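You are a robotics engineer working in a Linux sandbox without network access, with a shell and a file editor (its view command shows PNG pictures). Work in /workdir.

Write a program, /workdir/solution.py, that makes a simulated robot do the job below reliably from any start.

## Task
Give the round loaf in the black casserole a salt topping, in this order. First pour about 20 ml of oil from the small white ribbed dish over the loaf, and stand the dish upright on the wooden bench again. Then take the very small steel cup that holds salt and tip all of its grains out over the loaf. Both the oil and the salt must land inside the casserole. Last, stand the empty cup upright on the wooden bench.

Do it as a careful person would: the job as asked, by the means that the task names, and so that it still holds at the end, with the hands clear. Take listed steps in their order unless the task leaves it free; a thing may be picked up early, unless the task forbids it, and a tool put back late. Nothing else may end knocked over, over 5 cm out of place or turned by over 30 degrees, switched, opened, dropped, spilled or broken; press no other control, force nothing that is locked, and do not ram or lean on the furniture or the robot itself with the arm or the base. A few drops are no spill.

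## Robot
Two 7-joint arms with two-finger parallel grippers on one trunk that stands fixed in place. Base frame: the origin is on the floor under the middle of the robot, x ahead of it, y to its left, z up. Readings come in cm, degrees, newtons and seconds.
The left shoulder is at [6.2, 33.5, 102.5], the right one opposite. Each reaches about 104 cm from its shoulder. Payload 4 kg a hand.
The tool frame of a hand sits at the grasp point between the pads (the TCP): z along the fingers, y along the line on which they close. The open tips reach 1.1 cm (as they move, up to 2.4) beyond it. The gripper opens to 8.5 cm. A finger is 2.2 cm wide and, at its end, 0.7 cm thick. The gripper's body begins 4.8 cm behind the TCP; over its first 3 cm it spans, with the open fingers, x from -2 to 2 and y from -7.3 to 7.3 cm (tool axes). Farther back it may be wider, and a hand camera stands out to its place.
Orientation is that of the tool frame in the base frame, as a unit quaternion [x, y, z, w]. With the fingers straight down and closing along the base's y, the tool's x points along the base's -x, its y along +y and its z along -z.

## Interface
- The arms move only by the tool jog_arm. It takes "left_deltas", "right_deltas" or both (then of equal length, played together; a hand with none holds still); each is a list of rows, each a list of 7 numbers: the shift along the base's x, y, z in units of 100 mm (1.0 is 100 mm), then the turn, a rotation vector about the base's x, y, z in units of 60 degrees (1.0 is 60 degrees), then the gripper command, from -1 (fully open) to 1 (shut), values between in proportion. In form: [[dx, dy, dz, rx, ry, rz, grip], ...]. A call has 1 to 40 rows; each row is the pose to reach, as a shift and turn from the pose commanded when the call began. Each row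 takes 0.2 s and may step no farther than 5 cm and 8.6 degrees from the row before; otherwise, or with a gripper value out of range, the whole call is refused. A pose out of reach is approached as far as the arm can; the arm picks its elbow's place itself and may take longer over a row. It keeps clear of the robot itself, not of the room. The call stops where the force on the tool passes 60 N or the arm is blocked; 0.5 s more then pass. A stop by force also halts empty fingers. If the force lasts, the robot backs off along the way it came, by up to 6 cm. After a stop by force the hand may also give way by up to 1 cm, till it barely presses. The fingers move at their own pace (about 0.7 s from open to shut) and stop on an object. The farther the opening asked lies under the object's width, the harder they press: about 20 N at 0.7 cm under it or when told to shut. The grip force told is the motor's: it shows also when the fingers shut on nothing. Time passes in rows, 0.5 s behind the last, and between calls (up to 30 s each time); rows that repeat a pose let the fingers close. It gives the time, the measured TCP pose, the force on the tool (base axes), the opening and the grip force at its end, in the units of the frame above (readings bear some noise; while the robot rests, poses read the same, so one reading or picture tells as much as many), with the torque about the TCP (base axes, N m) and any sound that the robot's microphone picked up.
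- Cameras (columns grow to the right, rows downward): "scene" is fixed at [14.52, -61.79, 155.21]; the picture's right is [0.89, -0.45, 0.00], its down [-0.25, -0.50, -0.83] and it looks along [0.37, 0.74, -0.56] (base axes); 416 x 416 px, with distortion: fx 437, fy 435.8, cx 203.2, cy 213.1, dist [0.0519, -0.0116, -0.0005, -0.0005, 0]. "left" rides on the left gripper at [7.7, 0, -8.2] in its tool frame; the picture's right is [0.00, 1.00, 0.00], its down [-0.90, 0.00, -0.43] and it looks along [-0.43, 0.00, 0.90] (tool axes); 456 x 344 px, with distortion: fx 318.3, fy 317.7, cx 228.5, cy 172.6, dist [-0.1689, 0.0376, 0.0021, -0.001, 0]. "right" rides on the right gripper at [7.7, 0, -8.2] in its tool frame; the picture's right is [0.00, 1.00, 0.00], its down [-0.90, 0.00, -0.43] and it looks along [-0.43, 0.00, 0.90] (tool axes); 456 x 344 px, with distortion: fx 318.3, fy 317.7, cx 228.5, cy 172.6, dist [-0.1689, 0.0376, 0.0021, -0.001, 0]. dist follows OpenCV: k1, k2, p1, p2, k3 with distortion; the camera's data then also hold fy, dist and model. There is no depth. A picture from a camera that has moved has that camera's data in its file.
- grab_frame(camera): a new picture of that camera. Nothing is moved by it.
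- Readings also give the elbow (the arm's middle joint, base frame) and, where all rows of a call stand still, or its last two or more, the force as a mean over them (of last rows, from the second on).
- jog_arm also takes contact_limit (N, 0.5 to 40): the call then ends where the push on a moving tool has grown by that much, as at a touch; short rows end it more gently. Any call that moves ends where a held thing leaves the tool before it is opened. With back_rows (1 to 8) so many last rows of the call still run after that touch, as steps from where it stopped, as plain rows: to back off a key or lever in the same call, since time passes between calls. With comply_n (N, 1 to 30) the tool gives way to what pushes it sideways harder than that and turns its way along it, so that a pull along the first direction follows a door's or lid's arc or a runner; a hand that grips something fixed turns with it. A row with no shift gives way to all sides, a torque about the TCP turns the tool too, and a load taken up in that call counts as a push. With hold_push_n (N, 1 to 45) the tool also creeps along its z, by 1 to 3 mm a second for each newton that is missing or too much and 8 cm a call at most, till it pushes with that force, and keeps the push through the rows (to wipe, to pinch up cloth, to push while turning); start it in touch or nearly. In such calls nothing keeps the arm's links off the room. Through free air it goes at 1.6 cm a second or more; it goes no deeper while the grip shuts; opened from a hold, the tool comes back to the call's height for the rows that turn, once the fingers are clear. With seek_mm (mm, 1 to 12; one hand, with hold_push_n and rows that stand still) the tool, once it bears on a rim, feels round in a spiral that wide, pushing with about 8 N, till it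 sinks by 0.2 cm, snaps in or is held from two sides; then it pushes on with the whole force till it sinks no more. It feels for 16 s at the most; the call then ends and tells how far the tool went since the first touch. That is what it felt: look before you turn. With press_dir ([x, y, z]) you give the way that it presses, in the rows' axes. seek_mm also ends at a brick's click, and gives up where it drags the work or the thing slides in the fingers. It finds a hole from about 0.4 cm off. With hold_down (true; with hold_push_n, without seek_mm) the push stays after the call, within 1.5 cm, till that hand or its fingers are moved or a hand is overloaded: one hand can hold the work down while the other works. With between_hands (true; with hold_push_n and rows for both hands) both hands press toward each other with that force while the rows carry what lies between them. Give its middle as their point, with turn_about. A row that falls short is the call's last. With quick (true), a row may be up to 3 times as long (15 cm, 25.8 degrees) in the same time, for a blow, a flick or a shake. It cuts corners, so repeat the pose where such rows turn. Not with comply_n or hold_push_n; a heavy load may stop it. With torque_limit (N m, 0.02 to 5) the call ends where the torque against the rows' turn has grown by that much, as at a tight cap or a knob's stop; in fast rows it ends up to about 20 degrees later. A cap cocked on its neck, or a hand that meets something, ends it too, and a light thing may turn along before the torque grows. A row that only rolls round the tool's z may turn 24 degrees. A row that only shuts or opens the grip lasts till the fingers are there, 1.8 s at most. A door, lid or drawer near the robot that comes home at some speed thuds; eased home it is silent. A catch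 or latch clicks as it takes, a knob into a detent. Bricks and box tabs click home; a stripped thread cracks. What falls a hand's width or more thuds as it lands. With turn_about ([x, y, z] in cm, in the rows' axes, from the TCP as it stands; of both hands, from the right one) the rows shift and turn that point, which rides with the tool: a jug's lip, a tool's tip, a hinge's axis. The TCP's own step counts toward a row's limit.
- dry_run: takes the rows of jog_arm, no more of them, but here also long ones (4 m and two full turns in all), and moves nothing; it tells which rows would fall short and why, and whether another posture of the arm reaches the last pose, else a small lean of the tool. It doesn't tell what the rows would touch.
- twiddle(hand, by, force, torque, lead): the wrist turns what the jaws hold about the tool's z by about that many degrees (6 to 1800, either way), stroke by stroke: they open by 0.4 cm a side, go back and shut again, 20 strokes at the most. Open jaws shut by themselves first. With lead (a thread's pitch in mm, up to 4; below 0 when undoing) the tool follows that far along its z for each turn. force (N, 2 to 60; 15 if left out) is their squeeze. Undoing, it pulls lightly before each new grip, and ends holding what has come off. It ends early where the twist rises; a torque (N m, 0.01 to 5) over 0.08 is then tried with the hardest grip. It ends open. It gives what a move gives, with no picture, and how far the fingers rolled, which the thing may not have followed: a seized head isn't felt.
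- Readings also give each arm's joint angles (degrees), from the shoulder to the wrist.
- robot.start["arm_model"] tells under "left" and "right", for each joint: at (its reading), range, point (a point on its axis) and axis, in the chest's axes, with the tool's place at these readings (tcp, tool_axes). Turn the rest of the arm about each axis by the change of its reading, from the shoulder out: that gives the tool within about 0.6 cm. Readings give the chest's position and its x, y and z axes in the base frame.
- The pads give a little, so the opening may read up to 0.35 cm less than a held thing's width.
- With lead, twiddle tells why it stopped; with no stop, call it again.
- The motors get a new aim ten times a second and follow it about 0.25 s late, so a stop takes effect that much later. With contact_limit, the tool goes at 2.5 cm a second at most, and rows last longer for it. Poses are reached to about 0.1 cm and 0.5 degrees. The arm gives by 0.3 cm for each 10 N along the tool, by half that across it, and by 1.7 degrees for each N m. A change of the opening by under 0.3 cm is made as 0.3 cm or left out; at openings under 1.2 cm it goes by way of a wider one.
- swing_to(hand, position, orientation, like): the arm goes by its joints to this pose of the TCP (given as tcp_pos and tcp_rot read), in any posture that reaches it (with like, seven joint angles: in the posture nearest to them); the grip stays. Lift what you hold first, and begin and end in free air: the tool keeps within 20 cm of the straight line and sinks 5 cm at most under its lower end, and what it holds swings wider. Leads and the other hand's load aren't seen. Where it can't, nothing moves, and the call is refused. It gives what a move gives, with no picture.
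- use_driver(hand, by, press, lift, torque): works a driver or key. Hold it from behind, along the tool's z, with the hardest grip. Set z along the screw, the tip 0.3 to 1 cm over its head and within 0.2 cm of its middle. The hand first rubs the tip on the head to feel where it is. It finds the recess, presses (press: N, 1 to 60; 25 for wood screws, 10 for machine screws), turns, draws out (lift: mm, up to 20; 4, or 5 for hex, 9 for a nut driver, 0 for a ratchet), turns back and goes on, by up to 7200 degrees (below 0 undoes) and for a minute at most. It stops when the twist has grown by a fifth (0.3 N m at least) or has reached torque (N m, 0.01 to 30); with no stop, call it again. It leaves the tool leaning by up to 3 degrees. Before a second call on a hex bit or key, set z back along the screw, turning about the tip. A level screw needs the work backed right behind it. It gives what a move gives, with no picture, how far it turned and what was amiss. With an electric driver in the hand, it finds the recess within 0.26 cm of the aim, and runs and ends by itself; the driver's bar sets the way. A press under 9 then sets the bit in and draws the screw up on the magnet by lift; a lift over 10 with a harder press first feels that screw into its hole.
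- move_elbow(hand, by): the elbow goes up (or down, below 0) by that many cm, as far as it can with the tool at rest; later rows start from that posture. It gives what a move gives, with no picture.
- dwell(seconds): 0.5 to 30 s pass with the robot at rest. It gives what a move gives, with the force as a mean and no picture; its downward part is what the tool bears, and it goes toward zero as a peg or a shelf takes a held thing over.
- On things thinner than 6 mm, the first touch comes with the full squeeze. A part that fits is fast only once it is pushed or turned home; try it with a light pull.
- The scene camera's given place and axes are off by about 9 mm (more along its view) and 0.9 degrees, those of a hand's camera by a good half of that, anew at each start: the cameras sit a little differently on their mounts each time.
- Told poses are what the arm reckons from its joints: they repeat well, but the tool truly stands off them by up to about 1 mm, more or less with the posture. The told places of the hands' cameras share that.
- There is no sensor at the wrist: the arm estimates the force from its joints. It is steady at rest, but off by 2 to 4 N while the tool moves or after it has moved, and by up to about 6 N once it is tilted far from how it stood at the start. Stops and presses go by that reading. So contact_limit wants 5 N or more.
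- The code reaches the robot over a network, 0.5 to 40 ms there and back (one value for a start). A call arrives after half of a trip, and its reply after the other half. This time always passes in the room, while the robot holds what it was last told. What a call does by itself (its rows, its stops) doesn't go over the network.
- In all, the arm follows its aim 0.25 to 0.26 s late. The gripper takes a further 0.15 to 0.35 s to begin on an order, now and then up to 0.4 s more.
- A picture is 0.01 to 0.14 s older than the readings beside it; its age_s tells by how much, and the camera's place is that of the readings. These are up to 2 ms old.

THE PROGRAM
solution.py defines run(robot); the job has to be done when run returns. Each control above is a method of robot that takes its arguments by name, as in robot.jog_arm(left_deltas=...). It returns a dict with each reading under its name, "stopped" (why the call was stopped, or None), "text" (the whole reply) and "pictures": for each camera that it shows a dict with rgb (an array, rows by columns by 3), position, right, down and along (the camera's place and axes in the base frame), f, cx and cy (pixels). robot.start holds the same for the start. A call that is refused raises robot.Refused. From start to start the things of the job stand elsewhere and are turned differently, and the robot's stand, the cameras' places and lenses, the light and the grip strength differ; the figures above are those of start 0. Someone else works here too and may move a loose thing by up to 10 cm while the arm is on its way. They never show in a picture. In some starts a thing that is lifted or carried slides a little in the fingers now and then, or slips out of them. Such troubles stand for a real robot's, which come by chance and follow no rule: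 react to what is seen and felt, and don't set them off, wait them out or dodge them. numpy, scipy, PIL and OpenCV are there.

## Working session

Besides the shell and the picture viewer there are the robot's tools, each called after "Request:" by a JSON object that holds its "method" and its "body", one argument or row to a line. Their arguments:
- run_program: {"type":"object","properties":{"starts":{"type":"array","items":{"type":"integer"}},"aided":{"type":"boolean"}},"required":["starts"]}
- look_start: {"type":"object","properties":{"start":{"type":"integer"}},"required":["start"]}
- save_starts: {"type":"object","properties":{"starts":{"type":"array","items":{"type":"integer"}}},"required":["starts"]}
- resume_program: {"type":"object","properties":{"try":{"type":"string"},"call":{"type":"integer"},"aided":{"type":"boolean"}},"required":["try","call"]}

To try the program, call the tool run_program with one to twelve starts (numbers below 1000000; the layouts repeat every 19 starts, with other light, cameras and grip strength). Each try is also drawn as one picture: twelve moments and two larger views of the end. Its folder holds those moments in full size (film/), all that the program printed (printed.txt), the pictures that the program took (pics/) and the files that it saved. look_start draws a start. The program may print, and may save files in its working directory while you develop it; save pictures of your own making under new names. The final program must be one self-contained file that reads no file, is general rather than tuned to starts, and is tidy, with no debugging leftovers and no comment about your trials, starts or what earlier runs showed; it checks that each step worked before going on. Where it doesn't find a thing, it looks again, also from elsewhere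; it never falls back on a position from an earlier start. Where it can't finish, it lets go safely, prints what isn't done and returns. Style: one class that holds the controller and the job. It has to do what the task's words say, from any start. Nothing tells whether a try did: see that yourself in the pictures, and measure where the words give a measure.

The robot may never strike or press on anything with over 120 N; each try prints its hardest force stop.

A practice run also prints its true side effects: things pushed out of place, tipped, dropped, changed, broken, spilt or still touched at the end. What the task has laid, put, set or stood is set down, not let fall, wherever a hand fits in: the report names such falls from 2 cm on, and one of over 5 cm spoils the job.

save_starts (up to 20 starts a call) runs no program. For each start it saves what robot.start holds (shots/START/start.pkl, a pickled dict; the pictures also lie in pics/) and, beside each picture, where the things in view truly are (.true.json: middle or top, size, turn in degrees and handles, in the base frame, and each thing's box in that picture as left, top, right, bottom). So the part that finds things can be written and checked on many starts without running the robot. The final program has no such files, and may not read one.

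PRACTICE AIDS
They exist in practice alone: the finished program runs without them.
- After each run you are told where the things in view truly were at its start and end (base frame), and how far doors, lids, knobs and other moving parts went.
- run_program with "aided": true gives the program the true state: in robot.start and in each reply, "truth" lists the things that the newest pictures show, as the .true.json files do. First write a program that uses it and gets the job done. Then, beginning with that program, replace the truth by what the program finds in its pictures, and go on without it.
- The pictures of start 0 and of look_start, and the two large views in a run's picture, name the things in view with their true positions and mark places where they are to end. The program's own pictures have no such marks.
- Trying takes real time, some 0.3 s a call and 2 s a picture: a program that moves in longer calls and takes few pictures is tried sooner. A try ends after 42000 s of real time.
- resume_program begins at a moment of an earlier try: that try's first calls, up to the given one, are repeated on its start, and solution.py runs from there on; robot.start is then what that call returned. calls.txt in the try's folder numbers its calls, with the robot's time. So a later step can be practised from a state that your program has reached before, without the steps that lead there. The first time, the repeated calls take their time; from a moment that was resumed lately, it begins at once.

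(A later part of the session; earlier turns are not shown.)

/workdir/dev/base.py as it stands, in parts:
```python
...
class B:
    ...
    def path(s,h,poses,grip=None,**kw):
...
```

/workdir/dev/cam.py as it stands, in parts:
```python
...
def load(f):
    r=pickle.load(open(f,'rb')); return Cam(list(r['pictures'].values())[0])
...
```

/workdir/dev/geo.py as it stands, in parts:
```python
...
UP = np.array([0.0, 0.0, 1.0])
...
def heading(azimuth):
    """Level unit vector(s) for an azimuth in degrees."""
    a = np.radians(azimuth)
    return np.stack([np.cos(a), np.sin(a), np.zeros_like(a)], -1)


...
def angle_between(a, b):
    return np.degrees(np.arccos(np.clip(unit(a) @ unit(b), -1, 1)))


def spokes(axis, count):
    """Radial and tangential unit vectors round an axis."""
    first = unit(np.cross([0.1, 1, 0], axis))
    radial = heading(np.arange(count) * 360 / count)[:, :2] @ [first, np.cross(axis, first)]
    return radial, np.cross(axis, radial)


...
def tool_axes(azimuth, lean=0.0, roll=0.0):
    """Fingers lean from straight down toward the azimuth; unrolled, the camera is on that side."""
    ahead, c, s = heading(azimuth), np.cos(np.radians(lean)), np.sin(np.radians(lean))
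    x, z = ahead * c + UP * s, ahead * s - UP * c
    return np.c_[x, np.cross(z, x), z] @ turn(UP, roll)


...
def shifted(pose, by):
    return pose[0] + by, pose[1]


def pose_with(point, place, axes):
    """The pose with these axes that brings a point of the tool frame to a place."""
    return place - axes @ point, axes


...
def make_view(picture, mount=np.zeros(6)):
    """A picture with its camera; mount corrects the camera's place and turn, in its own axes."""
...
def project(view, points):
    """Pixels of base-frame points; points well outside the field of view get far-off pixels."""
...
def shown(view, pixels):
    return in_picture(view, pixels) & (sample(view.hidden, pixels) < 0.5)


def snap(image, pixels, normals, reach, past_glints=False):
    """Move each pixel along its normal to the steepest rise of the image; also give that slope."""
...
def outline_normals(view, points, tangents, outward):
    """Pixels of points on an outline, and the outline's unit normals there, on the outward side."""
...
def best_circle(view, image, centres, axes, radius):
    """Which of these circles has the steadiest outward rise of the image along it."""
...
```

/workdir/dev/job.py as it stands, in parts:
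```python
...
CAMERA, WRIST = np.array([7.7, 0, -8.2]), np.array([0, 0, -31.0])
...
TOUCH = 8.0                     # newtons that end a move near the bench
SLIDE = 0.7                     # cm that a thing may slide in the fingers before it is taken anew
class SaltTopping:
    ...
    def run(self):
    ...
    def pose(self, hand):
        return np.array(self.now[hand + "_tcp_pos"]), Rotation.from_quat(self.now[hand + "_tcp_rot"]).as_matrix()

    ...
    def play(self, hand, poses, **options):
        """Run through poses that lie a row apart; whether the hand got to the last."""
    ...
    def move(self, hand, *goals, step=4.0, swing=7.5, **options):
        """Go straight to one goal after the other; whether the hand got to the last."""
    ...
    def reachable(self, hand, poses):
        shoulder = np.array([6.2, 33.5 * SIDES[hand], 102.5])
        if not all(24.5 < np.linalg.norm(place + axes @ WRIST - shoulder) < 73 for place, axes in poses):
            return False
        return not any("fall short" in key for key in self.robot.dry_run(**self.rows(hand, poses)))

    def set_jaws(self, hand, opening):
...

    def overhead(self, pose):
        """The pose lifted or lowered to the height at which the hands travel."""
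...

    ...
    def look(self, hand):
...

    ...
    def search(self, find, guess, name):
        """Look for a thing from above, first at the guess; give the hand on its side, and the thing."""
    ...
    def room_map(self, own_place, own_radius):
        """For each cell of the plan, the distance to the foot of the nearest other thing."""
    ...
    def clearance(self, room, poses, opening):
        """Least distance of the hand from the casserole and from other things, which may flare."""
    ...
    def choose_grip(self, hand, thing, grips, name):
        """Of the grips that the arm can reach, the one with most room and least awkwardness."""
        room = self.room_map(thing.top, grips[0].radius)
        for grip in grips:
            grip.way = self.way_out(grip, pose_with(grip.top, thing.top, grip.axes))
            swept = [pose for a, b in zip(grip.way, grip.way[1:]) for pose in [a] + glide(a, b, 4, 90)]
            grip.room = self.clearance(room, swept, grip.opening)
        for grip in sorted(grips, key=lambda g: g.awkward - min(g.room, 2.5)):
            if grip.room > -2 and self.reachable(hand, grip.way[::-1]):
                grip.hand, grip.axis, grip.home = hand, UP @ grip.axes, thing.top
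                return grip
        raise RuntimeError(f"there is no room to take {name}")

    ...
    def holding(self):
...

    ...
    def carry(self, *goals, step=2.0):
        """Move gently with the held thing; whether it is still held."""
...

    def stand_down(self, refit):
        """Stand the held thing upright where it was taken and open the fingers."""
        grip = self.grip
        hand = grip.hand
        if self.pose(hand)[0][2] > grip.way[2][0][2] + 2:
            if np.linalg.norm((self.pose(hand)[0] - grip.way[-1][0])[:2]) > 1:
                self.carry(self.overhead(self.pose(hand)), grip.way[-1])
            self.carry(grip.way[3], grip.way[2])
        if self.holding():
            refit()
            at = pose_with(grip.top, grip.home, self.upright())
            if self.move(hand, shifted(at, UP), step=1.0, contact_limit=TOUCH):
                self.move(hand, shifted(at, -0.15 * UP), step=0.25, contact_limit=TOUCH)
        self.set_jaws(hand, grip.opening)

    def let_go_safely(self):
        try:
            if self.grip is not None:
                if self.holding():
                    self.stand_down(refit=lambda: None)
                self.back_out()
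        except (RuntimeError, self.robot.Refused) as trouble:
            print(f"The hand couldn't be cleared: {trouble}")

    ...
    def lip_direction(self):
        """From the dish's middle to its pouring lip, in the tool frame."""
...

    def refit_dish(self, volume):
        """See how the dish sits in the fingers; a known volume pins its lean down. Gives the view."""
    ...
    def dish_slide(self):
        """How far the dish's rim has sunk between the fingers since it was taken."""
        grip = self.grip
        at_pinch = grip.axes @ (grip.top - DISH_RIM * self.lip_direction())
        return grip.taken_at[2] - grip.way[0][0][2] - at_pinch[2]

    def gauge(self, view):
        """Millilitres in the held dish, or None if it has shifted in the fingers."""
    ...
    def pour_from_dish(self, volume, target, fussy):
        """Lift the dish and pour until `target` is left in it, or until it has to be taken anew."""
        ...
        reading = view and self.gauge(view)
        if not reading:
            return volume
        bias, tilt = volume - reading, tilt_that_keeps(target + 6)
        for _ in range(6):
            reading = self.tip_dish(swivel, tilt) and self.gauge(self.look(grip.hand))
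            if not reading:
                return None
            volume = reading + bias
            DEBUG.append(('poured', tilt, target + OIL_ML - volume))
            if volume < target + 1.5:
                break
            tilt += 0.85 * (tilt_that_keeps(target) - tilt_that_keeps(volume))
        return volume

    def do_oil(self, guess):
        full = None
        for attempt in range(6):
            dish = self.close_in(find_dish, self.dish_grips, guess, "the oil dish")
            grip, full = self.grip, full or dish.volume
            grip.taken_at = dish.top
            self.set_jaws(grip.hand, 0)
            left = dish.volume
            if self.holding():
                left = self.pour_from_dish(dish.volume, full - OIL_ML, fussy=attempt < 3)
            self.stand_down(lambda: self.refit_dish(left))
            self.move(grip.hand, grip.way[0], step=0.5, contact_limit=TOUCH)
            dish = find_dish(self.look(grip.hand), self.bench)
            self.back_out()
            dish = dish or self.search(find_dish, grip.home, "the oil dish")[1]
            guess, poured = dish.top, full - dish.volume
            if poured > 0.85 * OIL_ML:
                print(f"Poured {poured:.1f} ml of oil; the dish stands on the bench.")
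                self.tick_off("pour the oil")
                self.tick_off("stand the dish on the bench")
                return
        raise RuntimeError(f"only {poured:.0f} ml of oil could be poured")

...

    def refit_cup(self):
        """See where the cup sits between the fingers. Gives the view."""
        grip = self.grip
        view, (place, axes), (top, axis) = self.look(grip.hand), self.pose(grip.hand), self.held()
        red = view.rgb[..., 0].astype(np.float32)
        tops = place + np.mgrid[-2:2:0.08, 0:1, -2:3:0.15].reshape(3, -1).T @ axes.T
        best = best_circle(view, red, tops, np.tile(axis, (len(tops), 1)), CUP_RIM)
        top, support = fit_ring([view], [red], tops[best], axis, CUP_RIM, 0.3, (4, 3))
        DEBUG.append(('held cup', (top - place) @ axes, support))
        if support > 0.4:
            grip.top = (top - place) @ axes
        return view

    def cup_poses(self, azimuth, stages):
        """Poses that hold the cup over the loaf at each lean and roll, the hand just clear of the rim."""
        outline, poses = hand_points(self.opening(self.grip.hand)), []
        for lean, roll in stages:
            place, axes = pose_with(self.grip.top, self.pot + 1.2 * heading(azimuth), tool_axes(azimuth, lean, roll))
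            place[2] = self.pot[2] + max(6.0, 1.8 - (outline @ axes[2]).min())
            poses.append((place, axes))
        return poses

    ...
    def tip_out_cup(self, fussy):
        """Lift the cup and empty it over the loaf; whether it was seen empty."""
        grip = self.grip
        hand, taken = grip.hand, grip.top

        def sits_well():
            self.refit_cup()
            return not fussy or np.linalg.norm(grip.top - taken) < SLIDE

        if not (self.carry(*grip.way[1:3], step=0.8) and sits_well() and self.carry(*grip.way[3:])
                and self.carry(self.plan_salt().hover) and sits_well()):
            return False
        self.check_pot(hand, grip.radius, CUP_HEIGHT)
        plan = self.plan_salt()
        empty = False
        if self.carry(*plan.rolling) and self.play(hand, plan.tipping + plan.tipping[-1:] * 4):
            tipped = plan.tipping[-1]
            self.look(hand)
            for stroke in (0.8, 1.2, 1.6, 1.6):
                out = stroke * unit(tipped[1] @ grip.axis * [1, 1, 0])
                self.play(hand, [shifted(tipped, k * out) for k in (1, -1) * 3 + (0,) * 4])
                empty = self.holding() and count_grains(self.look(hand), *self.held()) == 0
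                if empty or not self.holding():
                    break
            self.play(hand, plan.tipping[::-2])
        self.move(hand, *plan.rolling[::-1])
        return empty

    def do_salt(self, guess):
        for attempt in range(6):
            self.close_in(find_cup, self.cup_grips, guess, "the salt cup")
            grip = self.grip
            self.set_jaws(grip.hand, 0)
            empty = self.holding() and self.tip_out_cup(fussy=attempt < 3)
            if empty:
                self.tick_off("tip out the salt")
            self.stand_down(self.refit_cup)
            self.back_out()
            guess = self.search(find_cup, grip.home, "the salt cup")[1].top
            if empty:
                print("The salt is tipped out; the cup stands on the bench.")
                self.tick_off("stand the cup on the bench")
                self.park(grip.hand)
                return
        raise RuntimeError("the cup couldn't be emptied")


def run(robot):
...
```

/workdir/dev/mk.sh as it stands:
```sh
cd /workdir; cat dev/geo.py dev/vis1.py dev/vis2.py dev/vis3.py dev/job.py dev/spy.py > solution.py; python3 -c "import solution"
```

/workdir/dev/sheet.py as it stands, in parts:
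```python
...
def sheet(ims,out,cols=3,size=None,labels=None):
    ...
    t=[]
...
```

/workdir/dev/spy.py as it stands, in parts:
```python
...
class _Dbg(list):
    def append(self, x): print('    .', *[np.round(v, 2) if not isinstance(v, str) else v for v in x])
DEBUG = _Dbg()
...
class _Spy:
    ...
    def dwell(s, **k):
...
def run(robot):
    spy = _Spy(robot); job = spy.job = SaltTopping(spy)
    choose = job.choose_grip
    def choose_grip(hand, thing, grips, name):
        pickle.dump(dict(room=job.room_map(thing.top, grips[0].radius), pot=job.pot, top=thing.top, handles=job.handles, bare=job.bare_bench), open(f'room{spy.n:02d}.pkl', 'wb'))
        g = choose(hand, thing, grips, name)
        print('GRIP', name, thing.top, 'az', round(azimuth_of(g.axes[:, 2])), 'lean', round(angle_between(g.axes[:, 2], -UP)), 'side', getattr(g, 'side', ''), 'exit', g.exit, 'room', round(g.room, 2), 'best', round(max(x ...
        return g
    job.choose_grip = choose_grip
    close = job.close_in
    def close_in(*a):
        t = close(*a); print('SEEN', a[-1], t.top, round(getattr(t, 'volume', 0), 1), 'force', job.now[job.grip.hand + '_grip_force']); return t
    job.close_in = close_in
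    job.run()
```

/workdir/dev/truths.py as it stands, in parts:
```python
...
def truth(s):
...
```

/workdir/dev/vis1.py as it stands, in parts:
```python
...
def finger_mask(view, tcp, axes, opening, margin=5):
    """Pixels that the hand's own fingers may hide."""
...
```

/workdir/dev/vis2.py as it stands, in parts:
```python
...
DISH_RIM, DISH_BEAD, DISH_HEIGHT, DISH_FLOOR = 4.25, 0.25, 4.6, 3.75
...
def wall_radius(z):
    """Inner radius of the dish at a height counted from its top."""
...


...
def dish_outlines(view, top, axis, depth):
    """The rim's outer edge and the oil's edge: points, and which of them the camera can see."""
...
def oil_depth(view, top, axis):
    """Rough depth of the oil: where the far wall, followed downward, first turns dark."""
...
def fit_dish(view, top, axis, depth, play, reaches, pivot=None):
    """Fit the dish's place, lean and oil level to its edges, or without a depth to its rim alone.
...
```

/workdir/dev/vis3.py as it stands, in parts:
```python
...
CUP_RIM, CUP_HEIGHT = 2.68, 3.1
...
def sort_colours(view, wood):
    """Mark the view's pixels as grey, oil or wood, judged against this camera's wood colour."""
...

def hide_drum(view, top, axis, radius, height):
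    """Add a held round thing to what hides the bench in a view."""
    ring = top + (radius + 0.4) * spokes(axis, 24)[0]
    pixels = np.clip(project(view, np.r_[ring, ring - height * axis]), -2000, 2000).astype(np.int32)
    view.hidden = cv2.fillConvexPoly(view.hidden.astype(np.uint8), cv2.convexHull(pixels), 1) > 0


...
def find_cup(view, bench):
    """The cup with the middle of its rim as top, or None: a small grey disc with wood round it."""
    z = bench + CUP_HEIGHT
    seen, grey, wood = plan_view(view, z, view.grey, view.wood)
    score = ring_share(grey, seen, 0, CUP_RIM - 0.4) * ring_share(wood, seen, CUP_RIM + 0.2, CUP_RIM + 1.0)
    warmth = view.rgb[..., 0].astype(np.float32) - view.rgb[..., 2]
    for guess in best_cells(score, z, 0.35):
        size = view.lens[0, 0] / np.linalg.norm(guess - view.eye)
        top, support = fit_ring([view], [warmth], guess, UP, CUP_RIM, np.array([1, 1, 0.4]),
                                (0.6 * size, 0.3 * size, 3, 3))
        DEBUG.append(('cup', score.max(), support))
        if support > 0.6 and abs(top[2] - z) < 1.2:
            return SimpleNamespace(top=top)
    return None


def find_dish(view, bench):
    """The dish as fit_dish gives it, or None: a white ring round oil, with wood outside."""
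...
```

```bash
cd /workdir; cut -c1-190 runs/009_start8/printed.txt | head -150 | sed -e 's/ J \[[^]]*\]//' 
```

```text
    . pot 0.65 0.67
    . dish 0.78 1.0 1.0
    . cup 1.0 1.0
1 t=2.6 l n=2 [33.72, 16.56, 123.32] w 8.52    
2 t=5.8 l n=10 [32.97, 42.04, 122.94] w 8.52    
3 t=9.7 r n=17 [35.97, -27.97, 123.25] w 8.52    
4 t=13.9 r n=18 [43.93, -18.56, 113.16] w 8.52    
5 PIC p01 ['look_down', 'search']
    . dish 0.99 1.0 0.97
6 dry []
GRIP the oil dish [ 48.02 -19.1   91.63] az 15 lean 25 side -1 exit [0. 0. 1.] room 12.73 best 13.63 pot [56.51  7.03 98.41] [-0.99  0.1   0.  ]
7 t=15.6 r n=4 [48.49, -23.37, 113.34] w 8.52    
8 t=17.5 r n=3 [48.48, -23.35, 113.34] w 3.31    
9 t=21.9 r n=8 [48.36, -23.25, 103.97] w 3.31    
10 t=25.0 r n=5 [48.45, -23.31, 98.07] w 3.31    
11 PIC p02 ['close_in', 'close_in']
    . dish 0.94 1.0 0.96
12 t=28.3 r n=12 [48.41, -23.18, 93.07] w 3.31    
13 t=29.6 r n=4 [48.33, -23.13, 92.03] w 3.31    
14 PIC p03 ['close_in', 'close_in']
    . dish 0.83 1.0 0.68
15 t=30.7 r n=2 [48.32, -23.14, 92.02] w 3.31    
SEEN the oil dish [ 47.91 -18.92  91.59] 69.2 force 0.1
16 t=32.4 r n=3 [48.29, -23.12, 92.03] w 0.72 TRUE mid [-0.65 -4.01  2.72] tilt 0 | est mid [-0.54 -4.15  2.75] tilt 0.1   
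17 t=33.5 r n=3 [48.37, -23.1, 92.92] w 0.72 TRUE mid [-0.69 -3.91  2.76] tilt 2 | est mid [-0.54 -4.15  2.75] tilt 0.5   
18 t=36.1 r n=10 [48.33, -23.07, 98.05] w 0.72 TRUE mid [-0.66 -3.94  2.85] tilt 1 | est mid [-0.54 -4.15  2.75] tilt 0.2   
19 PIC p04 ['refit_dish', 'sits_well']
    . held dish 0.99 0.85
    . slide -0.17
20 t=38.9 r n=11 [48.35, -23.12, 113.29] w 0.72 TRUE mid [-0.68 -3.9   2.87] tilt 2 | est mid [-0.53 -3.87  2.79] tilt 3.6   
21 dry []
22 t=43.9 r n=22 [51.92, 8.04, 113.32] w 0.72 TRUE mid [-0.68 -3.9   2.87] tilt 2 | est mid [-0.53 -3.87  2.79] tilt 0.2   
23 PIC p05 ['refit_dish', 'sits_well']
    . held dish 1.0 0.83
    . slide -0.04
24 PIC p06 ['check_pot', 'pour_from_dish']
    . pot 0.9 0.97
25 dry []
26 t=46.6 r n=10 [59.89, -1.98, 113.3] w 0.72 TRUE mid [-0.64 -3.91  2.86] tilt 2 | est mid [-0.59 -3.88  2.87] tilt 0.3   
27 t=48.6 r n=7 [59.72, -2.0, 104.28] w 0.72 TRUE mid [-0.71 -3.96  2.89] tilt 1 | est mid [-0.59 -3.88  2.87] tilt 0.5   
28 PIC p07 ['refit_dish', 'sits_well']
    . held dish 1.0 0.96
    . slide 0.07
    . gauge 1.0 1.0 0.03 62.4
29 t=55.7 r n=32 [59.16, -0.14, 109.28] w 0.72 TRUE mid [-0.62 -3.9   2.84] tilt 37 | est mid [-0.58 -3.93  2.93] tilt 36.4   
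30 t=60.2 r n=20 [59.9, -2.06, 104.41] w 0.72 TRUE mid [-0.74 -3.98  2.86] tilt 2 | est mid [-0.58 -3.93  2.93] tilt 0.2   
31 PIC p08 ['pour_from_dish', 'do_oil']
    . gauge 1.0 0.85 0.63 49.58
    . poured 36.54 12.82
32 t=67.2 r n=32 [59.08, 0.09, 109.56] w 0.72 TRUE mid [-0.69 -3.98  2.77] tilt 39 | est mid [-0.58 -3.93  2.93] tilt 39.0   
33 t=71.8 r n=20 [59.84, -2.06, 104.33] w 0.72 TRUE mid [-0.66 -3.98  2.87] tilt 3 | est mid [-0.58 -3.93  2.93] tilt 0.6   
34 PIC p09 ['pour_from_dish', 'do_oil']
    . gauge 1.0 0.85 0.71 43.0
    . poured 39.11 19.4
35 t=73.8 r n=7 [59.77, -2.05, 113.37] w 0.72 TRUE mid [-0.71 -3.98  2.9 ] tilt 3 | est mid [-0.58 -3.93  2.93] tilt 0.6   
36 t=77.7 r n=17 [48.38, -23.09, 113.34] w 0.72 TRUE mid [-0.7  -3.98  2.81] tilt 2 | est mid [-0.58 -3.93  2.93] tilt 3.1   
37 t=79.8 r n=8 [48.27, -23.03, 104.03] w 0.72 TRUE mid [-0.73 -3.91  2.91] tilt 2 | est mid [-0.58 -3.93  2.93] tilt 2.9   
38 t=81.3 r n=5 [48.31, -23.19, 97.96] w 0.72 TRUE mid [-0.71 -3.99  2.82] tilt 2 | est mid [-0.58 -3.93  2.93] tilt 2.9   
39 PIC p10 ['refit_dish', '<lambda>']
    . held dish 0.99 0.76
40 t=84.2 r n=8 [48.45, -22.89, 92.91] w 0.72 TRUE mid [-0.75 -4.    2.82] tilt 1 | est mid [-0.59 -3.87  2.88] tilt 0.3   
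41 t=86.1 r n=7 [48.39, -22.97, 92.07] w 0.72 TRUE mid [-0.71 -3.95  2.82] tilt 1 | est mid [-0.59 -3.87  2.88] tilt 0.3   
42 t=88.3 r n=3 [48.38, -22.96, 92.08] w 3.36    
43 t=89.2 r n=2 [48.24, -23.06, 91.8] w 3.36    
44 PIC p11 ['do_oil', 'run']
    . dish 0.77 1.0 0.66
45 t=90.3 r n=2 [48.43, -23.12, 93.04] w 3.36    
46 t=91.8 r n=5 [48.29, -23.15, 97.99] w 3.36    
47 t=93.3 r n=5 [48.3, -23.1, 103.99] w 3.36    
48 t=95.5 r n=8 [48.34, -23.06, 113.28] w 3.36    
Poured 22.4 ml of oil; the dish stands on the bench.
49 t=96.4 r n=2 [48.33, -23.08, 114.98] w 3.36    
50 t=98.9 r n=10 [33.03, -41.97, 123.01] w 3.36    
51 t=102.9 l n=17 [36.02, 28.01, 122.99] w 8.52    
52 t=107.0 l n=18 [39.57, 30.42, 113.17] w 8.52    
53 PIC p12 ['look_down', 'search']
    . cup 0.99 1.0
54 dry []
GRIP the salt cup [43.44 30.39 90.07] az 30 lean 42 side  exit [0. 0. 1.] room 4.1 best 6.18 pot [57.21  6.9  98.41] [-0.99  0.1   0.  ]
55 t=109.2 l n=7 [43.49, 30.38, 113.21] w 8.52    
56 t=110.9 l n=3 [43.49, 30.38, 113.21] w 6.65    
57 t=116.3 l n=9 [43.37, 30.38, 101.57] w 6.65    
58 t=119.5 l n=5 [43.53, 30.49, 95.58] w 6.65    
59 PIC p13 ['close_in', 'close_in']
    . cup 0.91 1.0
60 t=122.7 l n=13 [43.31, 30.49, 90.44] w 6.65    
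61 t=124.1 l n=4 [43.32, 30.48, 89.47] w 6.65    
62 PIC p14 ['close_in', 'close_in']
    . cup 0.7 1.0
63 t=125.1 l n=2 [43.33, 30.52, 89.51] w 6.65    
SEEN the salt cup [43.3  30.54 90.  ] 0 force 0.0
64 t=126.6 l n=3 [43.34, 30.52, 89.54] w 5.28 TRUE mid [-0.79 -0.06  0.69] tilt 0 | est mid [-0.69  0.    0.76] tilt 0.3   
65 t=127.7 l n=3 [43.29, 30.51, 90.5] w 5.28 TRUE mid [-0.73 -0.04  0.69] tilt 0 | est mid [-0.69  0.    0.76] tilt 0.4   
66 t=130.3 l n=10 [43.32, 30.57, 95.47] w 5.28 TRUE mid [-0.72 -0.08  0.66] tilt 1 | est mid [-0.69  0.    0.76] tilt 0.6   
67 PIC p15 ['refit_cup', 'sits_well']
    . held cup [-0.83  0.04  1.86] 0.52
68 PIC p16 ['refit_cup', 'stand_down']
    . held cup [-0.86  0.05  1.91] 0.49
69 t=132.3 l n=5 [42.74, 30.22, 92.88] w 5.28 TRUE mid [-0.75 -0.06  0.64] tilt 0 | est mid [-1.9   0.05  3.06] tilt 0.3   
70 t=134.2 l n=7 [42.66, 30.31, 91.93] w 5.28 TRUE mid [-0.73 -0.02  0.73] tilt 0 | est mid [-1.9   0.05  3.06] tilt 0.3   
71 t=135.7 l n=3 [42.66, 30.31, 91.93] w 6.65    
72 t=137.0 l n=4 [43.34, 30.51, 95.44] w 6.65    
73 t=138.6 l n=5 [43.32, 30.61, 101.5] w 6.65    
74 t=140.9 l n=9 [43.26, 30.54, 113.33] w 6.65    
75 t=142.8 l n=7 [39.87, 30.54, 113.05] w 6.65    
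76 PIC p17 ['look_down', 'search']
    . cup 0.99 1.0
77 t=143.9 l n=2 [39.74, 30.69, 113.16] w 6.65    
78 PIC p18 ['look_down', 'search']
    . cup 0.98 1.0
79 dry []
GRIP the salt cup [43.29 30.74 90.01] az 30 lean 42 side  exit [0. 0. 1.] room 3.96 best 6.05 pot [57.21  6.9  98.41] [-0.99  0.1   0.  ]
80 t=146.0 l n=7 [43.28, 30.81, 113.31] w 6.65    
81 t=147.2 l n=3 [43.29, 30.76, 113.3] w 6.65    
82 t=152.6 l n=9 [43.25, 30.76, 101.43] w 6.65    
83 t=155.8 l n=5 [43.25, 30.76, 95.49] w 6.65    
84 PIC p19 ['close_in', 'close_in']
    . cup 0.94 1.0
85 t=158.9 l n=12 [43.29, 30.89, 90.5] w 6.65    
86 t=160.2 l n=4 [43.22, 30.89, 89.44] w 6.65    
87 PIC p20 ['close_in', 'close_in']
    . cup 0.66 1.0
88 t=161.2 l n=2 [43.18, 30.91, 89.54] w 6.65    
SEEN the salt cup [43.2  30.9  89.99] 0 force 0.1
89 t=163.5 l n=3 [43.19, 30.88, 89.54] w 5.23 TRUE mid [-0.74 -0.07  0.73] tilt 0 | est mid [-0.69  0.    0.76] tilt 0.3   
90 t=164.6 l n=3 [43.2, 30.93, 90.45] w 5.23 TRUE mid [-0.71 -0.03  0.63] tilt 1 | est mid [-0.69  0.    0.76] tilt 0.3   
91 t=167.1 l n=10 [43.24, 30.87, 95.47] w 5.23 TRUE mid [-0.66 -0.04  0.71] tilt 0 | est mid [-0.69  0.    0.76] tilt 0.2   
92 PIC p21 ['refit_cup', 'sits_well']
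    . held cup [ 0.21 -0.01 -0.07] 0.63
93 t=168.7 l n=5 [43.18, 30.94, 101.5] w 5.23 TRUE mid [-0.7  -0.09  0.72] tilt 0 | est mid [-0.83 -0.01  1.09] tilt 0.2   
94 t=171.0 l n=9 [43.19, 30.83, 113.32] w 5.23 TRUE mid [-0.71 -0.11  0.73] tilt 0 | est mid [-0.83 -0.01  1.09] tilt 0.4   
95 dry []
96 t=175.2 l n=18 [54.47, 7.92, 113.31] w 5.23 TRUE mid [-0.75 -0.05  0.69] tilt 0 | est mid [-0.83 -0.01  1.09] tilt 0.2   
97 PIC p22 ['refit_cup', 'sits_well']
    . held cup [ 0.17 -0.   -0.06] 0.91
98 PIC p23 ['check_pot', 'tip_out_cup']
    . pot 0.76 0.93
99 dry []
100 t=177.5 l n=8 [58.27, 6.52, 104.39] w 5.23 TRUE mid [-0.73 -0.05  0.67] tilt 0 | est mid [-0.87 -0.    1.09] tilt 0.1   
101 t=179.3 l n=6 [58.25, 6.43, 104.37] w 5.23 TRUE mid [-0.76 -0.04  0.72] tilt 17 | est mid [-0.87 -0.    1.09] tilt 17.1   
102 t=184.8 l n=25 [58.38, 6.56, 104.43] w 5.23 TRUE mid [-0.69  0.02  0.79] tilt 47 | est mid [-0.87 -0.    1.09] tilt 47.4   
103 t=190.3 l n=25 [58.54, 6.38, 104.43] w 5.23 TRUE mid [-0.64  0.01  0.77] tilt 67 | est mid [-0.87 -0.    1.09] tilt 66.9   
104 t=198.0 l n=35 [58.37, 6.43, 112.28] w 5.23 TRUE mid [-0.59 -0.09  0.63] tilt 144 | est mid [-0.87 -0.    1.09] tilt 144.9   
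105 PIC p24 ['tip_out_cup', 'do_salt']
106 t=200.6 l n=10 [58.33, 6.43, 112.27] w 5.23 TRUE mid [-0.6   0.02  0.64] tilt 144 | est mid [-0.87 -0.    1.09] tilt 144.8   
107 PIC p25 ['tip_out_cup', 'do_salt']
108 t=205.4 l n=16 [58.52, 6.33, 104.45] w 5.23 TRUE mid [-0.64  0.06  0.73] tilt 69 | est mid [-0.87 -0.    1.09] tilt 69.7   
109 t=206.3 l n=2 [58.49, 6.38, 104.3] w 5.23 TRUE mid [-0.61 -0.01  0.73] tilt 67 | est mid [-0.87 -0.    1.09] tilt 67.1   
110 t=210.3 l n=17 [58.46, 6.59, 104.48] w 5.23 TRUE mid [-0.76  0.01  0.74] tilt 47 | est mid [-0.87 -0.    1.09] tilt 47.4   
111 t=214.2 l n=17 [58.2, 6.43, 104.41] w 5.23 TRUE mid [-0.73 -0.06  0.77] tilt 17 | est mid [-0.87 -0.    1.09] tilt 17.0   
```

View /workdir/runs/009_start8/film.png

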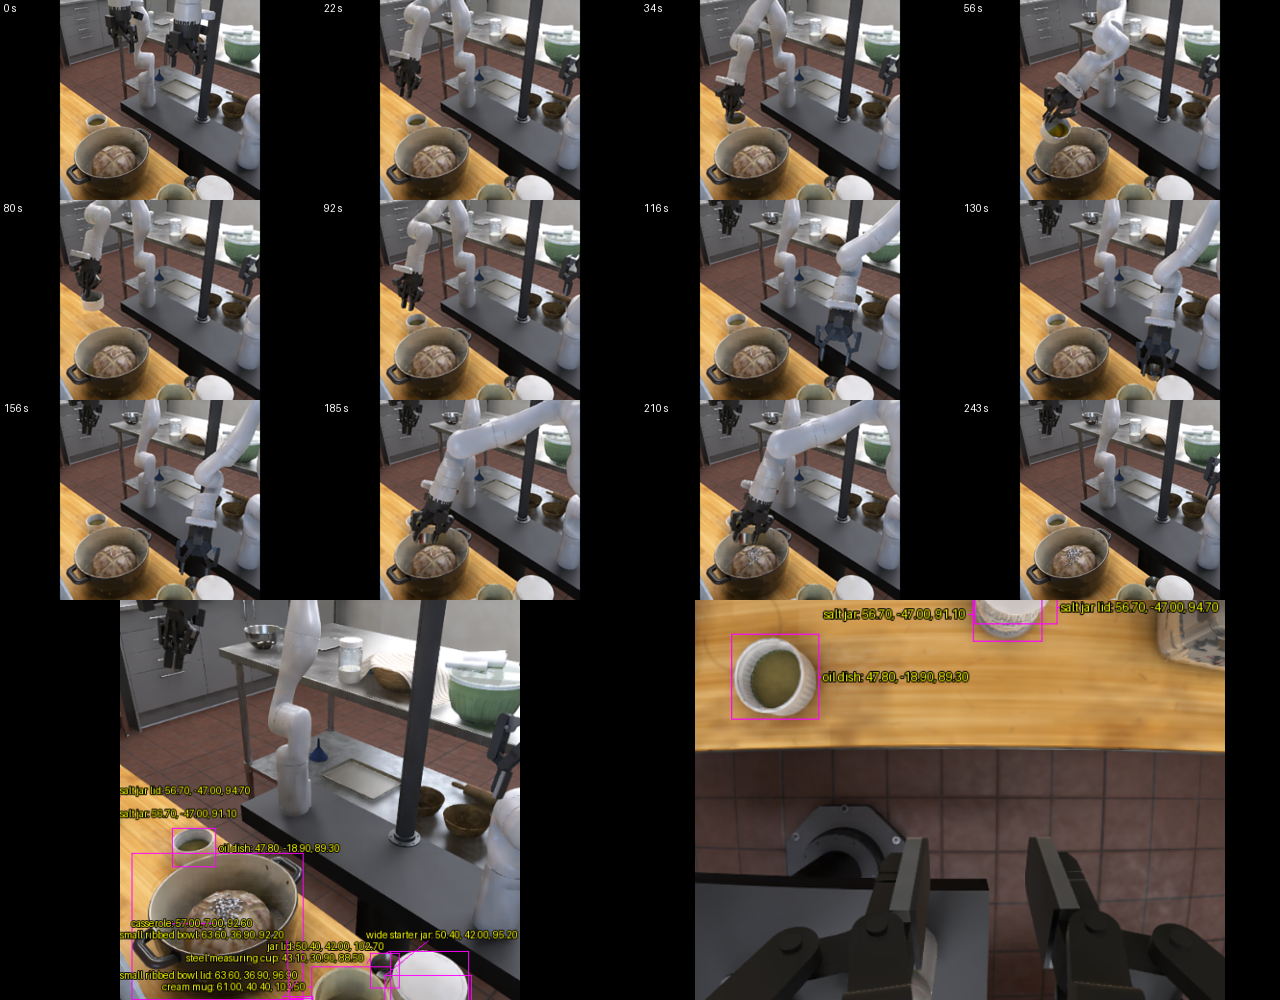

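```bash
cd /workdir; cat > dev/dv.py <<'EOF'
import sys,pickle,glob; sys.path.insert(0,'dev')
exec(''.join(open(f'dev/{n}.py').read() for n in('geo','vis1','vis2','vis3','job'))); DEBUG=[]
from sheet import sheet
np.set_printoptions(suppress=True,linewidth=170,precision=2)
def lv(f):
    r=pickle.load(open(f,'rb')); h,pic=list(r['pictures'].items())[0]; n=r['now']; v=make_view(pic,r['mount']); v.hand=h; v.pic=pic
    v.tcp=np.array(n[h+'_tcp_pos']); v.tool=Rotation.from_quat(n[h+'_tcp_rot']).as_matrix(); v.opening=n[h+'_grip_width']
    v.hidden=finger_mask(v,v.tcp,v.tool,v.opening); sort_colours(v,r['wood']); v.truth={t['name']:t for t in r.get('truth') or []}
    v.grip=r['grip'] and SimpleNamespace(**r['grip']); v.who=r['who']; v.bench=r['bench']; v.r=r
    return v
def dots(im,px,col,k):
    for q in px: cv2.circle(im,tuple(np.round((q+.5)*k-.5).astype(int).tolist()),1,col,-1)
def big(v,k=2): return cv2.resize(v.rgb,None,fx=k,fy=k,interpolation=cv2.INTER_CUBIC)
def showdish(v,f,k=2):
    im=big(v,k)
    for (P,ok),col in zip(dish_outlines(v,f.top,f.axis,f.depth),((255,0,0),(0,255,255))):
        px=project(v,P); dots(im,px[ok&shown(v,px)],col,k)
    return im
def crop(im,c,w,h): return cv2.getRectSubPix(np.ascontiguousarray(im),(w,h),(float(c[0]),float(c[1])))[:,:,::-1]
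EOF
cat > dev/t16.py <<'EOF'
exec(open('dev/dv.py').read())
ims=[]
for n in(2,3,11):
    v=lv(f'runs/009_start8/p{n:02d}.pkl'); r=find_dish(v,v.bench); print(n,r.top,r.depth,r.volume); ims.append(crop(showdish(v,r),project(v,r.top)*2,640,520))
for n in(7,8,9):
    v=lv(f'runs/009_start8/p{n:02d}.pkl'); top,ax=v.tcp+v.tool@v.grip.top,v.tool@v.grip.axis
    r=fit_dish(v,top,ax,oil_depth(v,top,ax),(.05,.05,2,.5),(4,3,2.5)); print(n,r.depth,r.volume); ims.append(crop(showdish(v,r),project(v,r.top)*2,640,520))
for n in(15,22,24):
    v=lv(f'runs/009_start8/p{n:02d}.pkl'); top,ax=v.tcp+v.tool@v.grip.top,v.tool@v.grip.axis; im=big(v); dots(im,project(v,top+CUP_RIM*spokes(ax,60)[0]),(0,255,255),2); ims.append(crop(im,(456,470),540,430))
sheet(ims,'dev/v.png',3,(540,430))
EOF
python3 dev/t16.py
```

```text
2 [ 47.94 -18.97  91.62] 2.2892854351457044 65.77272866143007
3 [ 47.91 -18.92  91.59] 2.2148513604773425 69.19464375799849
11 [ 47.87 -18.89  91.6 ] 2.7059098307297234 46.76155071774302
7 2.367124125653434 62.20665046476121
8 2.643688971126614 49.58666017246462
9 2.7883307422792276 43.02431816078219
```

View /workdir/dev/v.png

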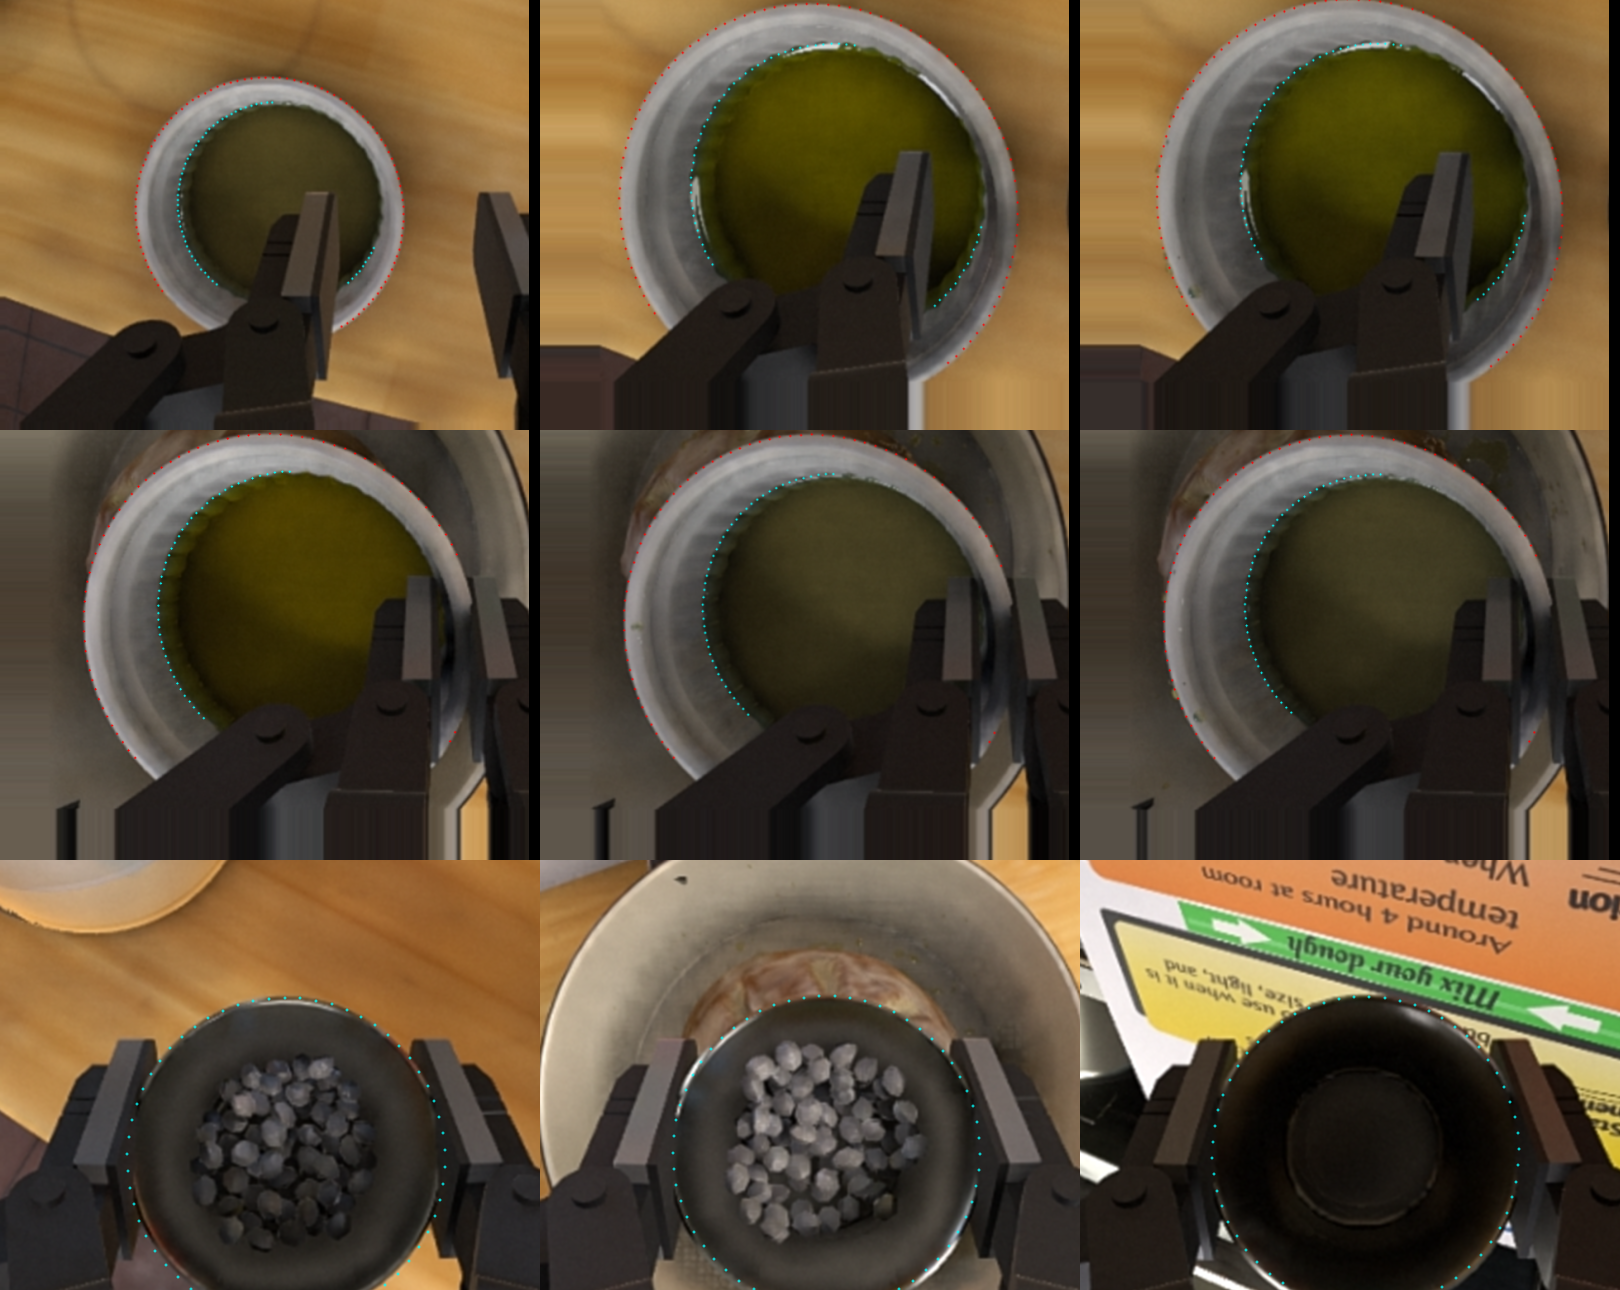

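```bash
cd /workdir; cat > dev/t17.py <<'EOF'
exec(open('dev/dv.py').read())
def unwrap(v,r):
    radial,_=spokes(r.axis,720); D=np.arange(-0.2,3.7,0.02)
    P=r.top+np.array([-d*r.axis+wall_radius(-d)*radial for d in D]); px=project(v,P).astype(np.float32)
    im=cv2.remap(v.rgb,px,None,cv2.INTER_CUBIC)[:,:,::-1].copy(); im=np.clip(im*1.4,0,255).astype(np.uint8)
    O,ok=dish_outlines(v,r.top,r.axis,r.depth)[1]; ok&=shown(v,project(v,O)); d=-(O-r.top)@r.axis
    rad,tan=spokes(r.axis,120); p,nr=outline_normals(v,O,tan,rad); e,st=snap(v.rgb[...,2].astype(np.float32),p,nr,2.5,True); per=((project(v,O+.1*r.axis)-p)*nr).sum(1)*10
    for i in np.flatnonzero(ok):
        cv2.circle(im,(i*6,int((d[i]+.2)/.02)),1,(0,0,255),-1); cv2.circle(im,(i*6,int((d[i]-((e[i]-p[i])@nr[i])/per[i]+.2)/.02)),1,(255,255,0),-1)
    return im
if __name__=='__main__':
  ims=[]
  for n in(1,2,3,11):
    v=lv(f'runs/009_start8/p{n:02d}.pkl'); r=find_dish(v,v.bench); ims.append(unwrap(v,r))
  for n in(4,7,8,9):
    v=lv(f'runs/009_start8/p{n:02d}.pkl'); top,ax=v.tcp+v.tool@v.grip.top,v.tool@v.grip.axis
    r=fit_dish(v,top,ax,oil_depth(v,top,ax),(.05,.05,2,.5),(4,3,2.5)); ims.append(unwrap(v,r)); print(r.volume,angle_between(r.axis,UP),v.truth['oil dish']['tilt'])
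  cv2.imwrite('dev/v.png',np.vstack([np.hstack(ims[i:i+2]) for i in range(0,8,2)]))
EOF
python3 dev/t17.py
```

```text
66.59439019716439 2.117353647474728 1
62.20665046476121 0.92662098208233 1
49.58666017246462 0.6594394294412887 2
43.02431816078219 1.3500649561096005 3
```

View /workdir/dev/v.png

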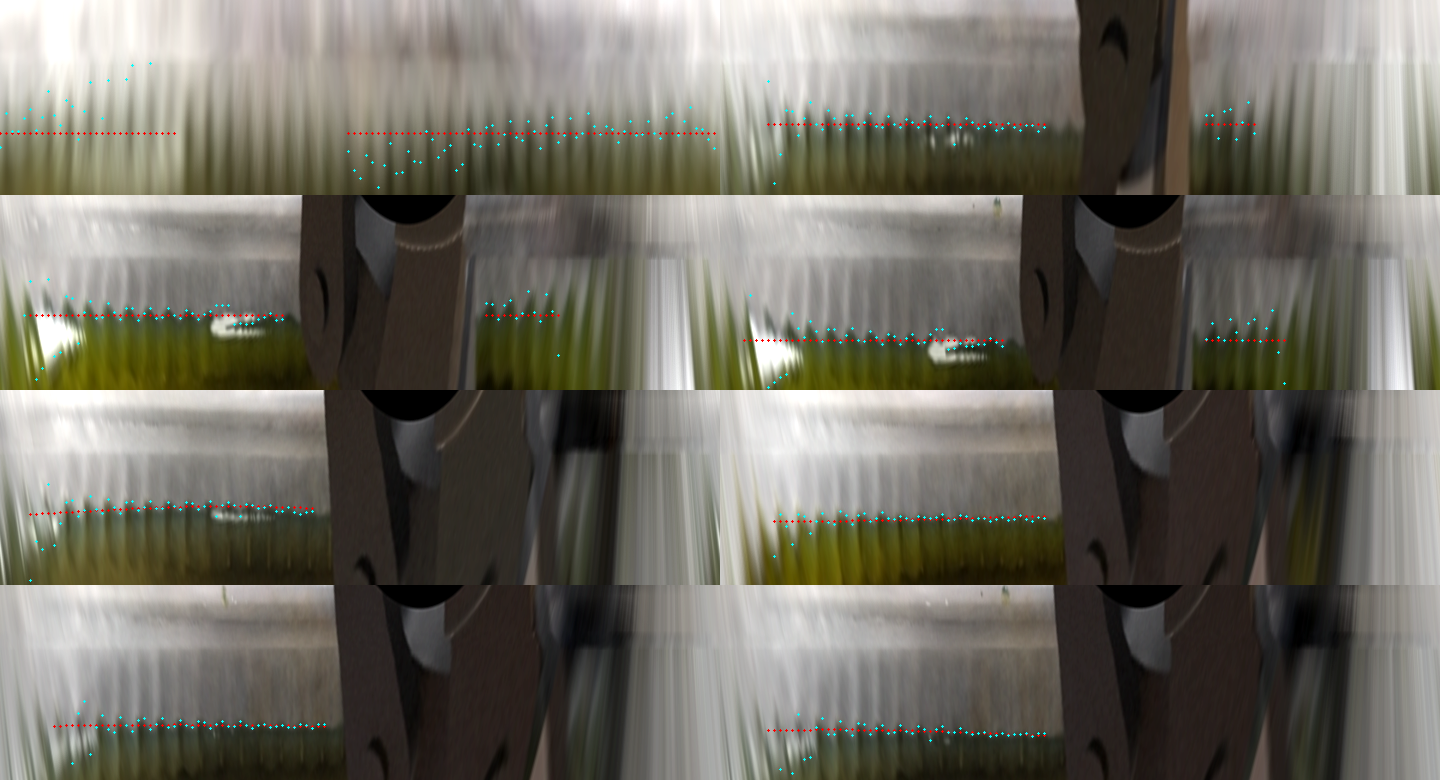

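```bash
cd /workdir; python3 - <<'EOF'
s=open('dev/job.py').read()
a=s.index('    def stand_down'); b=s.index('    def let_go_safely')
s=s[:a]+'''    def stand_down(self):
        """Take the held thing back the way it came until it bears on the bench, and open the fingers."""
        grip = self.grip
        hand, (place, axes) = grip.hand, self.pose(grip.hand)
        if place[2] > grip.way[2][0][2] + 2:
            if np.linalg.norm((place - grip.way[-1][0])[:2]) > 1:
                self.carry(self.overhead((place, axes)), grip.way[-1])
            self.carry(grip.way[3], grip.way[2])
        if self.holding():
            self.move(hand, grip.way[1], shifted(grip.way[0], -0.1 * UP), step=0.35, contact_limit=TOUCH)
        self.set_jaws(hand, grip.opening)

'''+s[b:]
s=s.replace("self.stand_down(refit=lambda: None)","self.stand_down()").replace("self.stand_down(lambda: self.refit_dish(left))","self.stand_down()").replace("self.stand_down(self.refit_cup)","self.stand_down()")
s=s.replace("""            left = dish.volume
            if self.holding():
                left = self.pour_from_dish(""","""            if self.holding():
                self.pour_from_dish(""")
a=s.index('    def refit_cup'); b=s.index('    def cup_poses')
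s=s[:a]+'''    def cup_slide(self):
        """See how far the upright cup has sunk between the fingers since it was taken."""
        grip = self.grip
        view, (place, axes) = self.look(grip.hand), self.pose(grip.hand)
        slides = np.arange(-0.5, 3, 0.1)
        tops = place + (grip.taken_top - slides[:, None] * grip.axis) @ axes.T
        slide = slides[best_circle(view, warmth(view), tops, np.tile(axes @ grip.axis, (len(tops), 1)), CUP_RIM)]
        grip.top = grip.taken_top - slide * grip.axis
        DEBUG.append(('cup slide', slide))
        return slide

'''+s[b:]
s=s.replace('''        hand, taken = grip.hand, grip.top

        def sits_well():
            self.refit_cup()
            return not fussy or np.linalg.norm(grip.top - taken) < SLIDE
''','''        hand = grip.hand

        def sits_well():
            return self.cup_slide() < SLIDE or not fussy
''')
s=s.replace("grip.hand, grip.axis, grip.home = hand, UP @ grip.axes, thing.top","grip.hand, grip.axis, grip.home, grip.taken_top = hand, UP @ grip.axes, thing.top, grip.top")
s=s.replace('''        at_pinch = grip.axes @ (grip.top - DISH_RIM * self.lip_direction())
        return grip.taken_at[2] - grip.way[0][0][2] - at_pinch[2]
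''','''        return UP @ grip.axes @ (grip.taken_top - grip.top + DISH_RIM * self.lip_direction())
''').replace("            grip.taken_at = dish.top\n","")
s=s.replace('''        if self.carry(*plan.rolling) and self.play(hand, plan.tipping + plan.tipping[-1:] * 4):
''','''        if self.carry(*plan.rolling) and self.play(hand, plan.tipping[:18] + plan.tipping[17:18] * 2) and self.look(hand) and self.play(hand, plan.tipping[18:] + plan.tipping[-1:] * 4):
''').replace("            self.play(hand, plan.tipping[::-2])\n","            self.play(hand, plan.tipping[:16:-2]); self.look(hand); self.play(hand, plan.tipping[16::-2])\n")
s=s.replace('''            volume = reading + bias
''','''            self.now = self.robot.dwell(seconds=3); self.gauge(self.look(grip.hand))
            volume = reading + bias
''')
open('dev/job.py','w').write(s)
s=open('dev/vis3.py').read()
s=s.replace('''    warmth = view.rgb[..., 0].astype(np.float32) - view.rgb[..., 2]
''','').replace("[warmth]","[warmth(view)]").replace('''def hide_drum''','''def warmth(view):
    """Red less blue: near zero on steel and its glints, high on wood, bread and cream enamel."""
    return view.rgb[..., 0].astype(np.float32) - view.rgb[..., 2]


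def hide_drum''')
open('dev/vis3.py','w').write(s)
s=open('dev/spy.py').read()
s=s.replace('''    job.run()
''','''    def oblique(guess):
        hand, dish = job.search(find_dish, guess, 'dish'); room = job.room_map(dish.top, 4.5); out = []
        for az in (60, 30, 0, -30):
            R = tool_axes(az, 50); pose = pose_with(CAMERA, dish.top + 15 * UP - 14 * heading(az), R)
            if len(out) < 2 and job.clearance(room, [pose], 8.5) > 2 and job.reachable(hand, [job.overhead(pose), pose]):
                job.move(hand, job.overhead(pose), pose); d = find_dish(job.look(hand), job.bench); job.move(hand, job.overhead(pose)); out.append(d and round(d.volume, 1))
        print('OBLIQUE', out); return dish.top
    do_oil = job.do_oil
    def oil(guess):
        top = oblique(guess); do_oil(top); oblique(top)
    if OBLIQUE: job.do_oil = oil
    job.run()
OBLIQUE = True
''')
open('dev/spy.py','w').write(s)
EOF
sh dev/mk.sh
cat > dev/sum.sh <<'EOF'
for d in "$@"; do echo "== $d"; grep -E "GRIP|SEEN|OBLIQUE|poured|Poured|STOP|slide|gauge|Stopping|Not done|Done|Error|error|approached|dry \['" $d/printed.txt | sed -e 's/ J \[[^]]*\]//' -e 's/^    \. //' | cut -c1-230 | awk '/^(slide|cup slide|gauge|poured)/{printf "%s; ",$0; n=1; next} {if(n)print ""; n=0; print}'; done
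EOF
```

```text
(no output)
```

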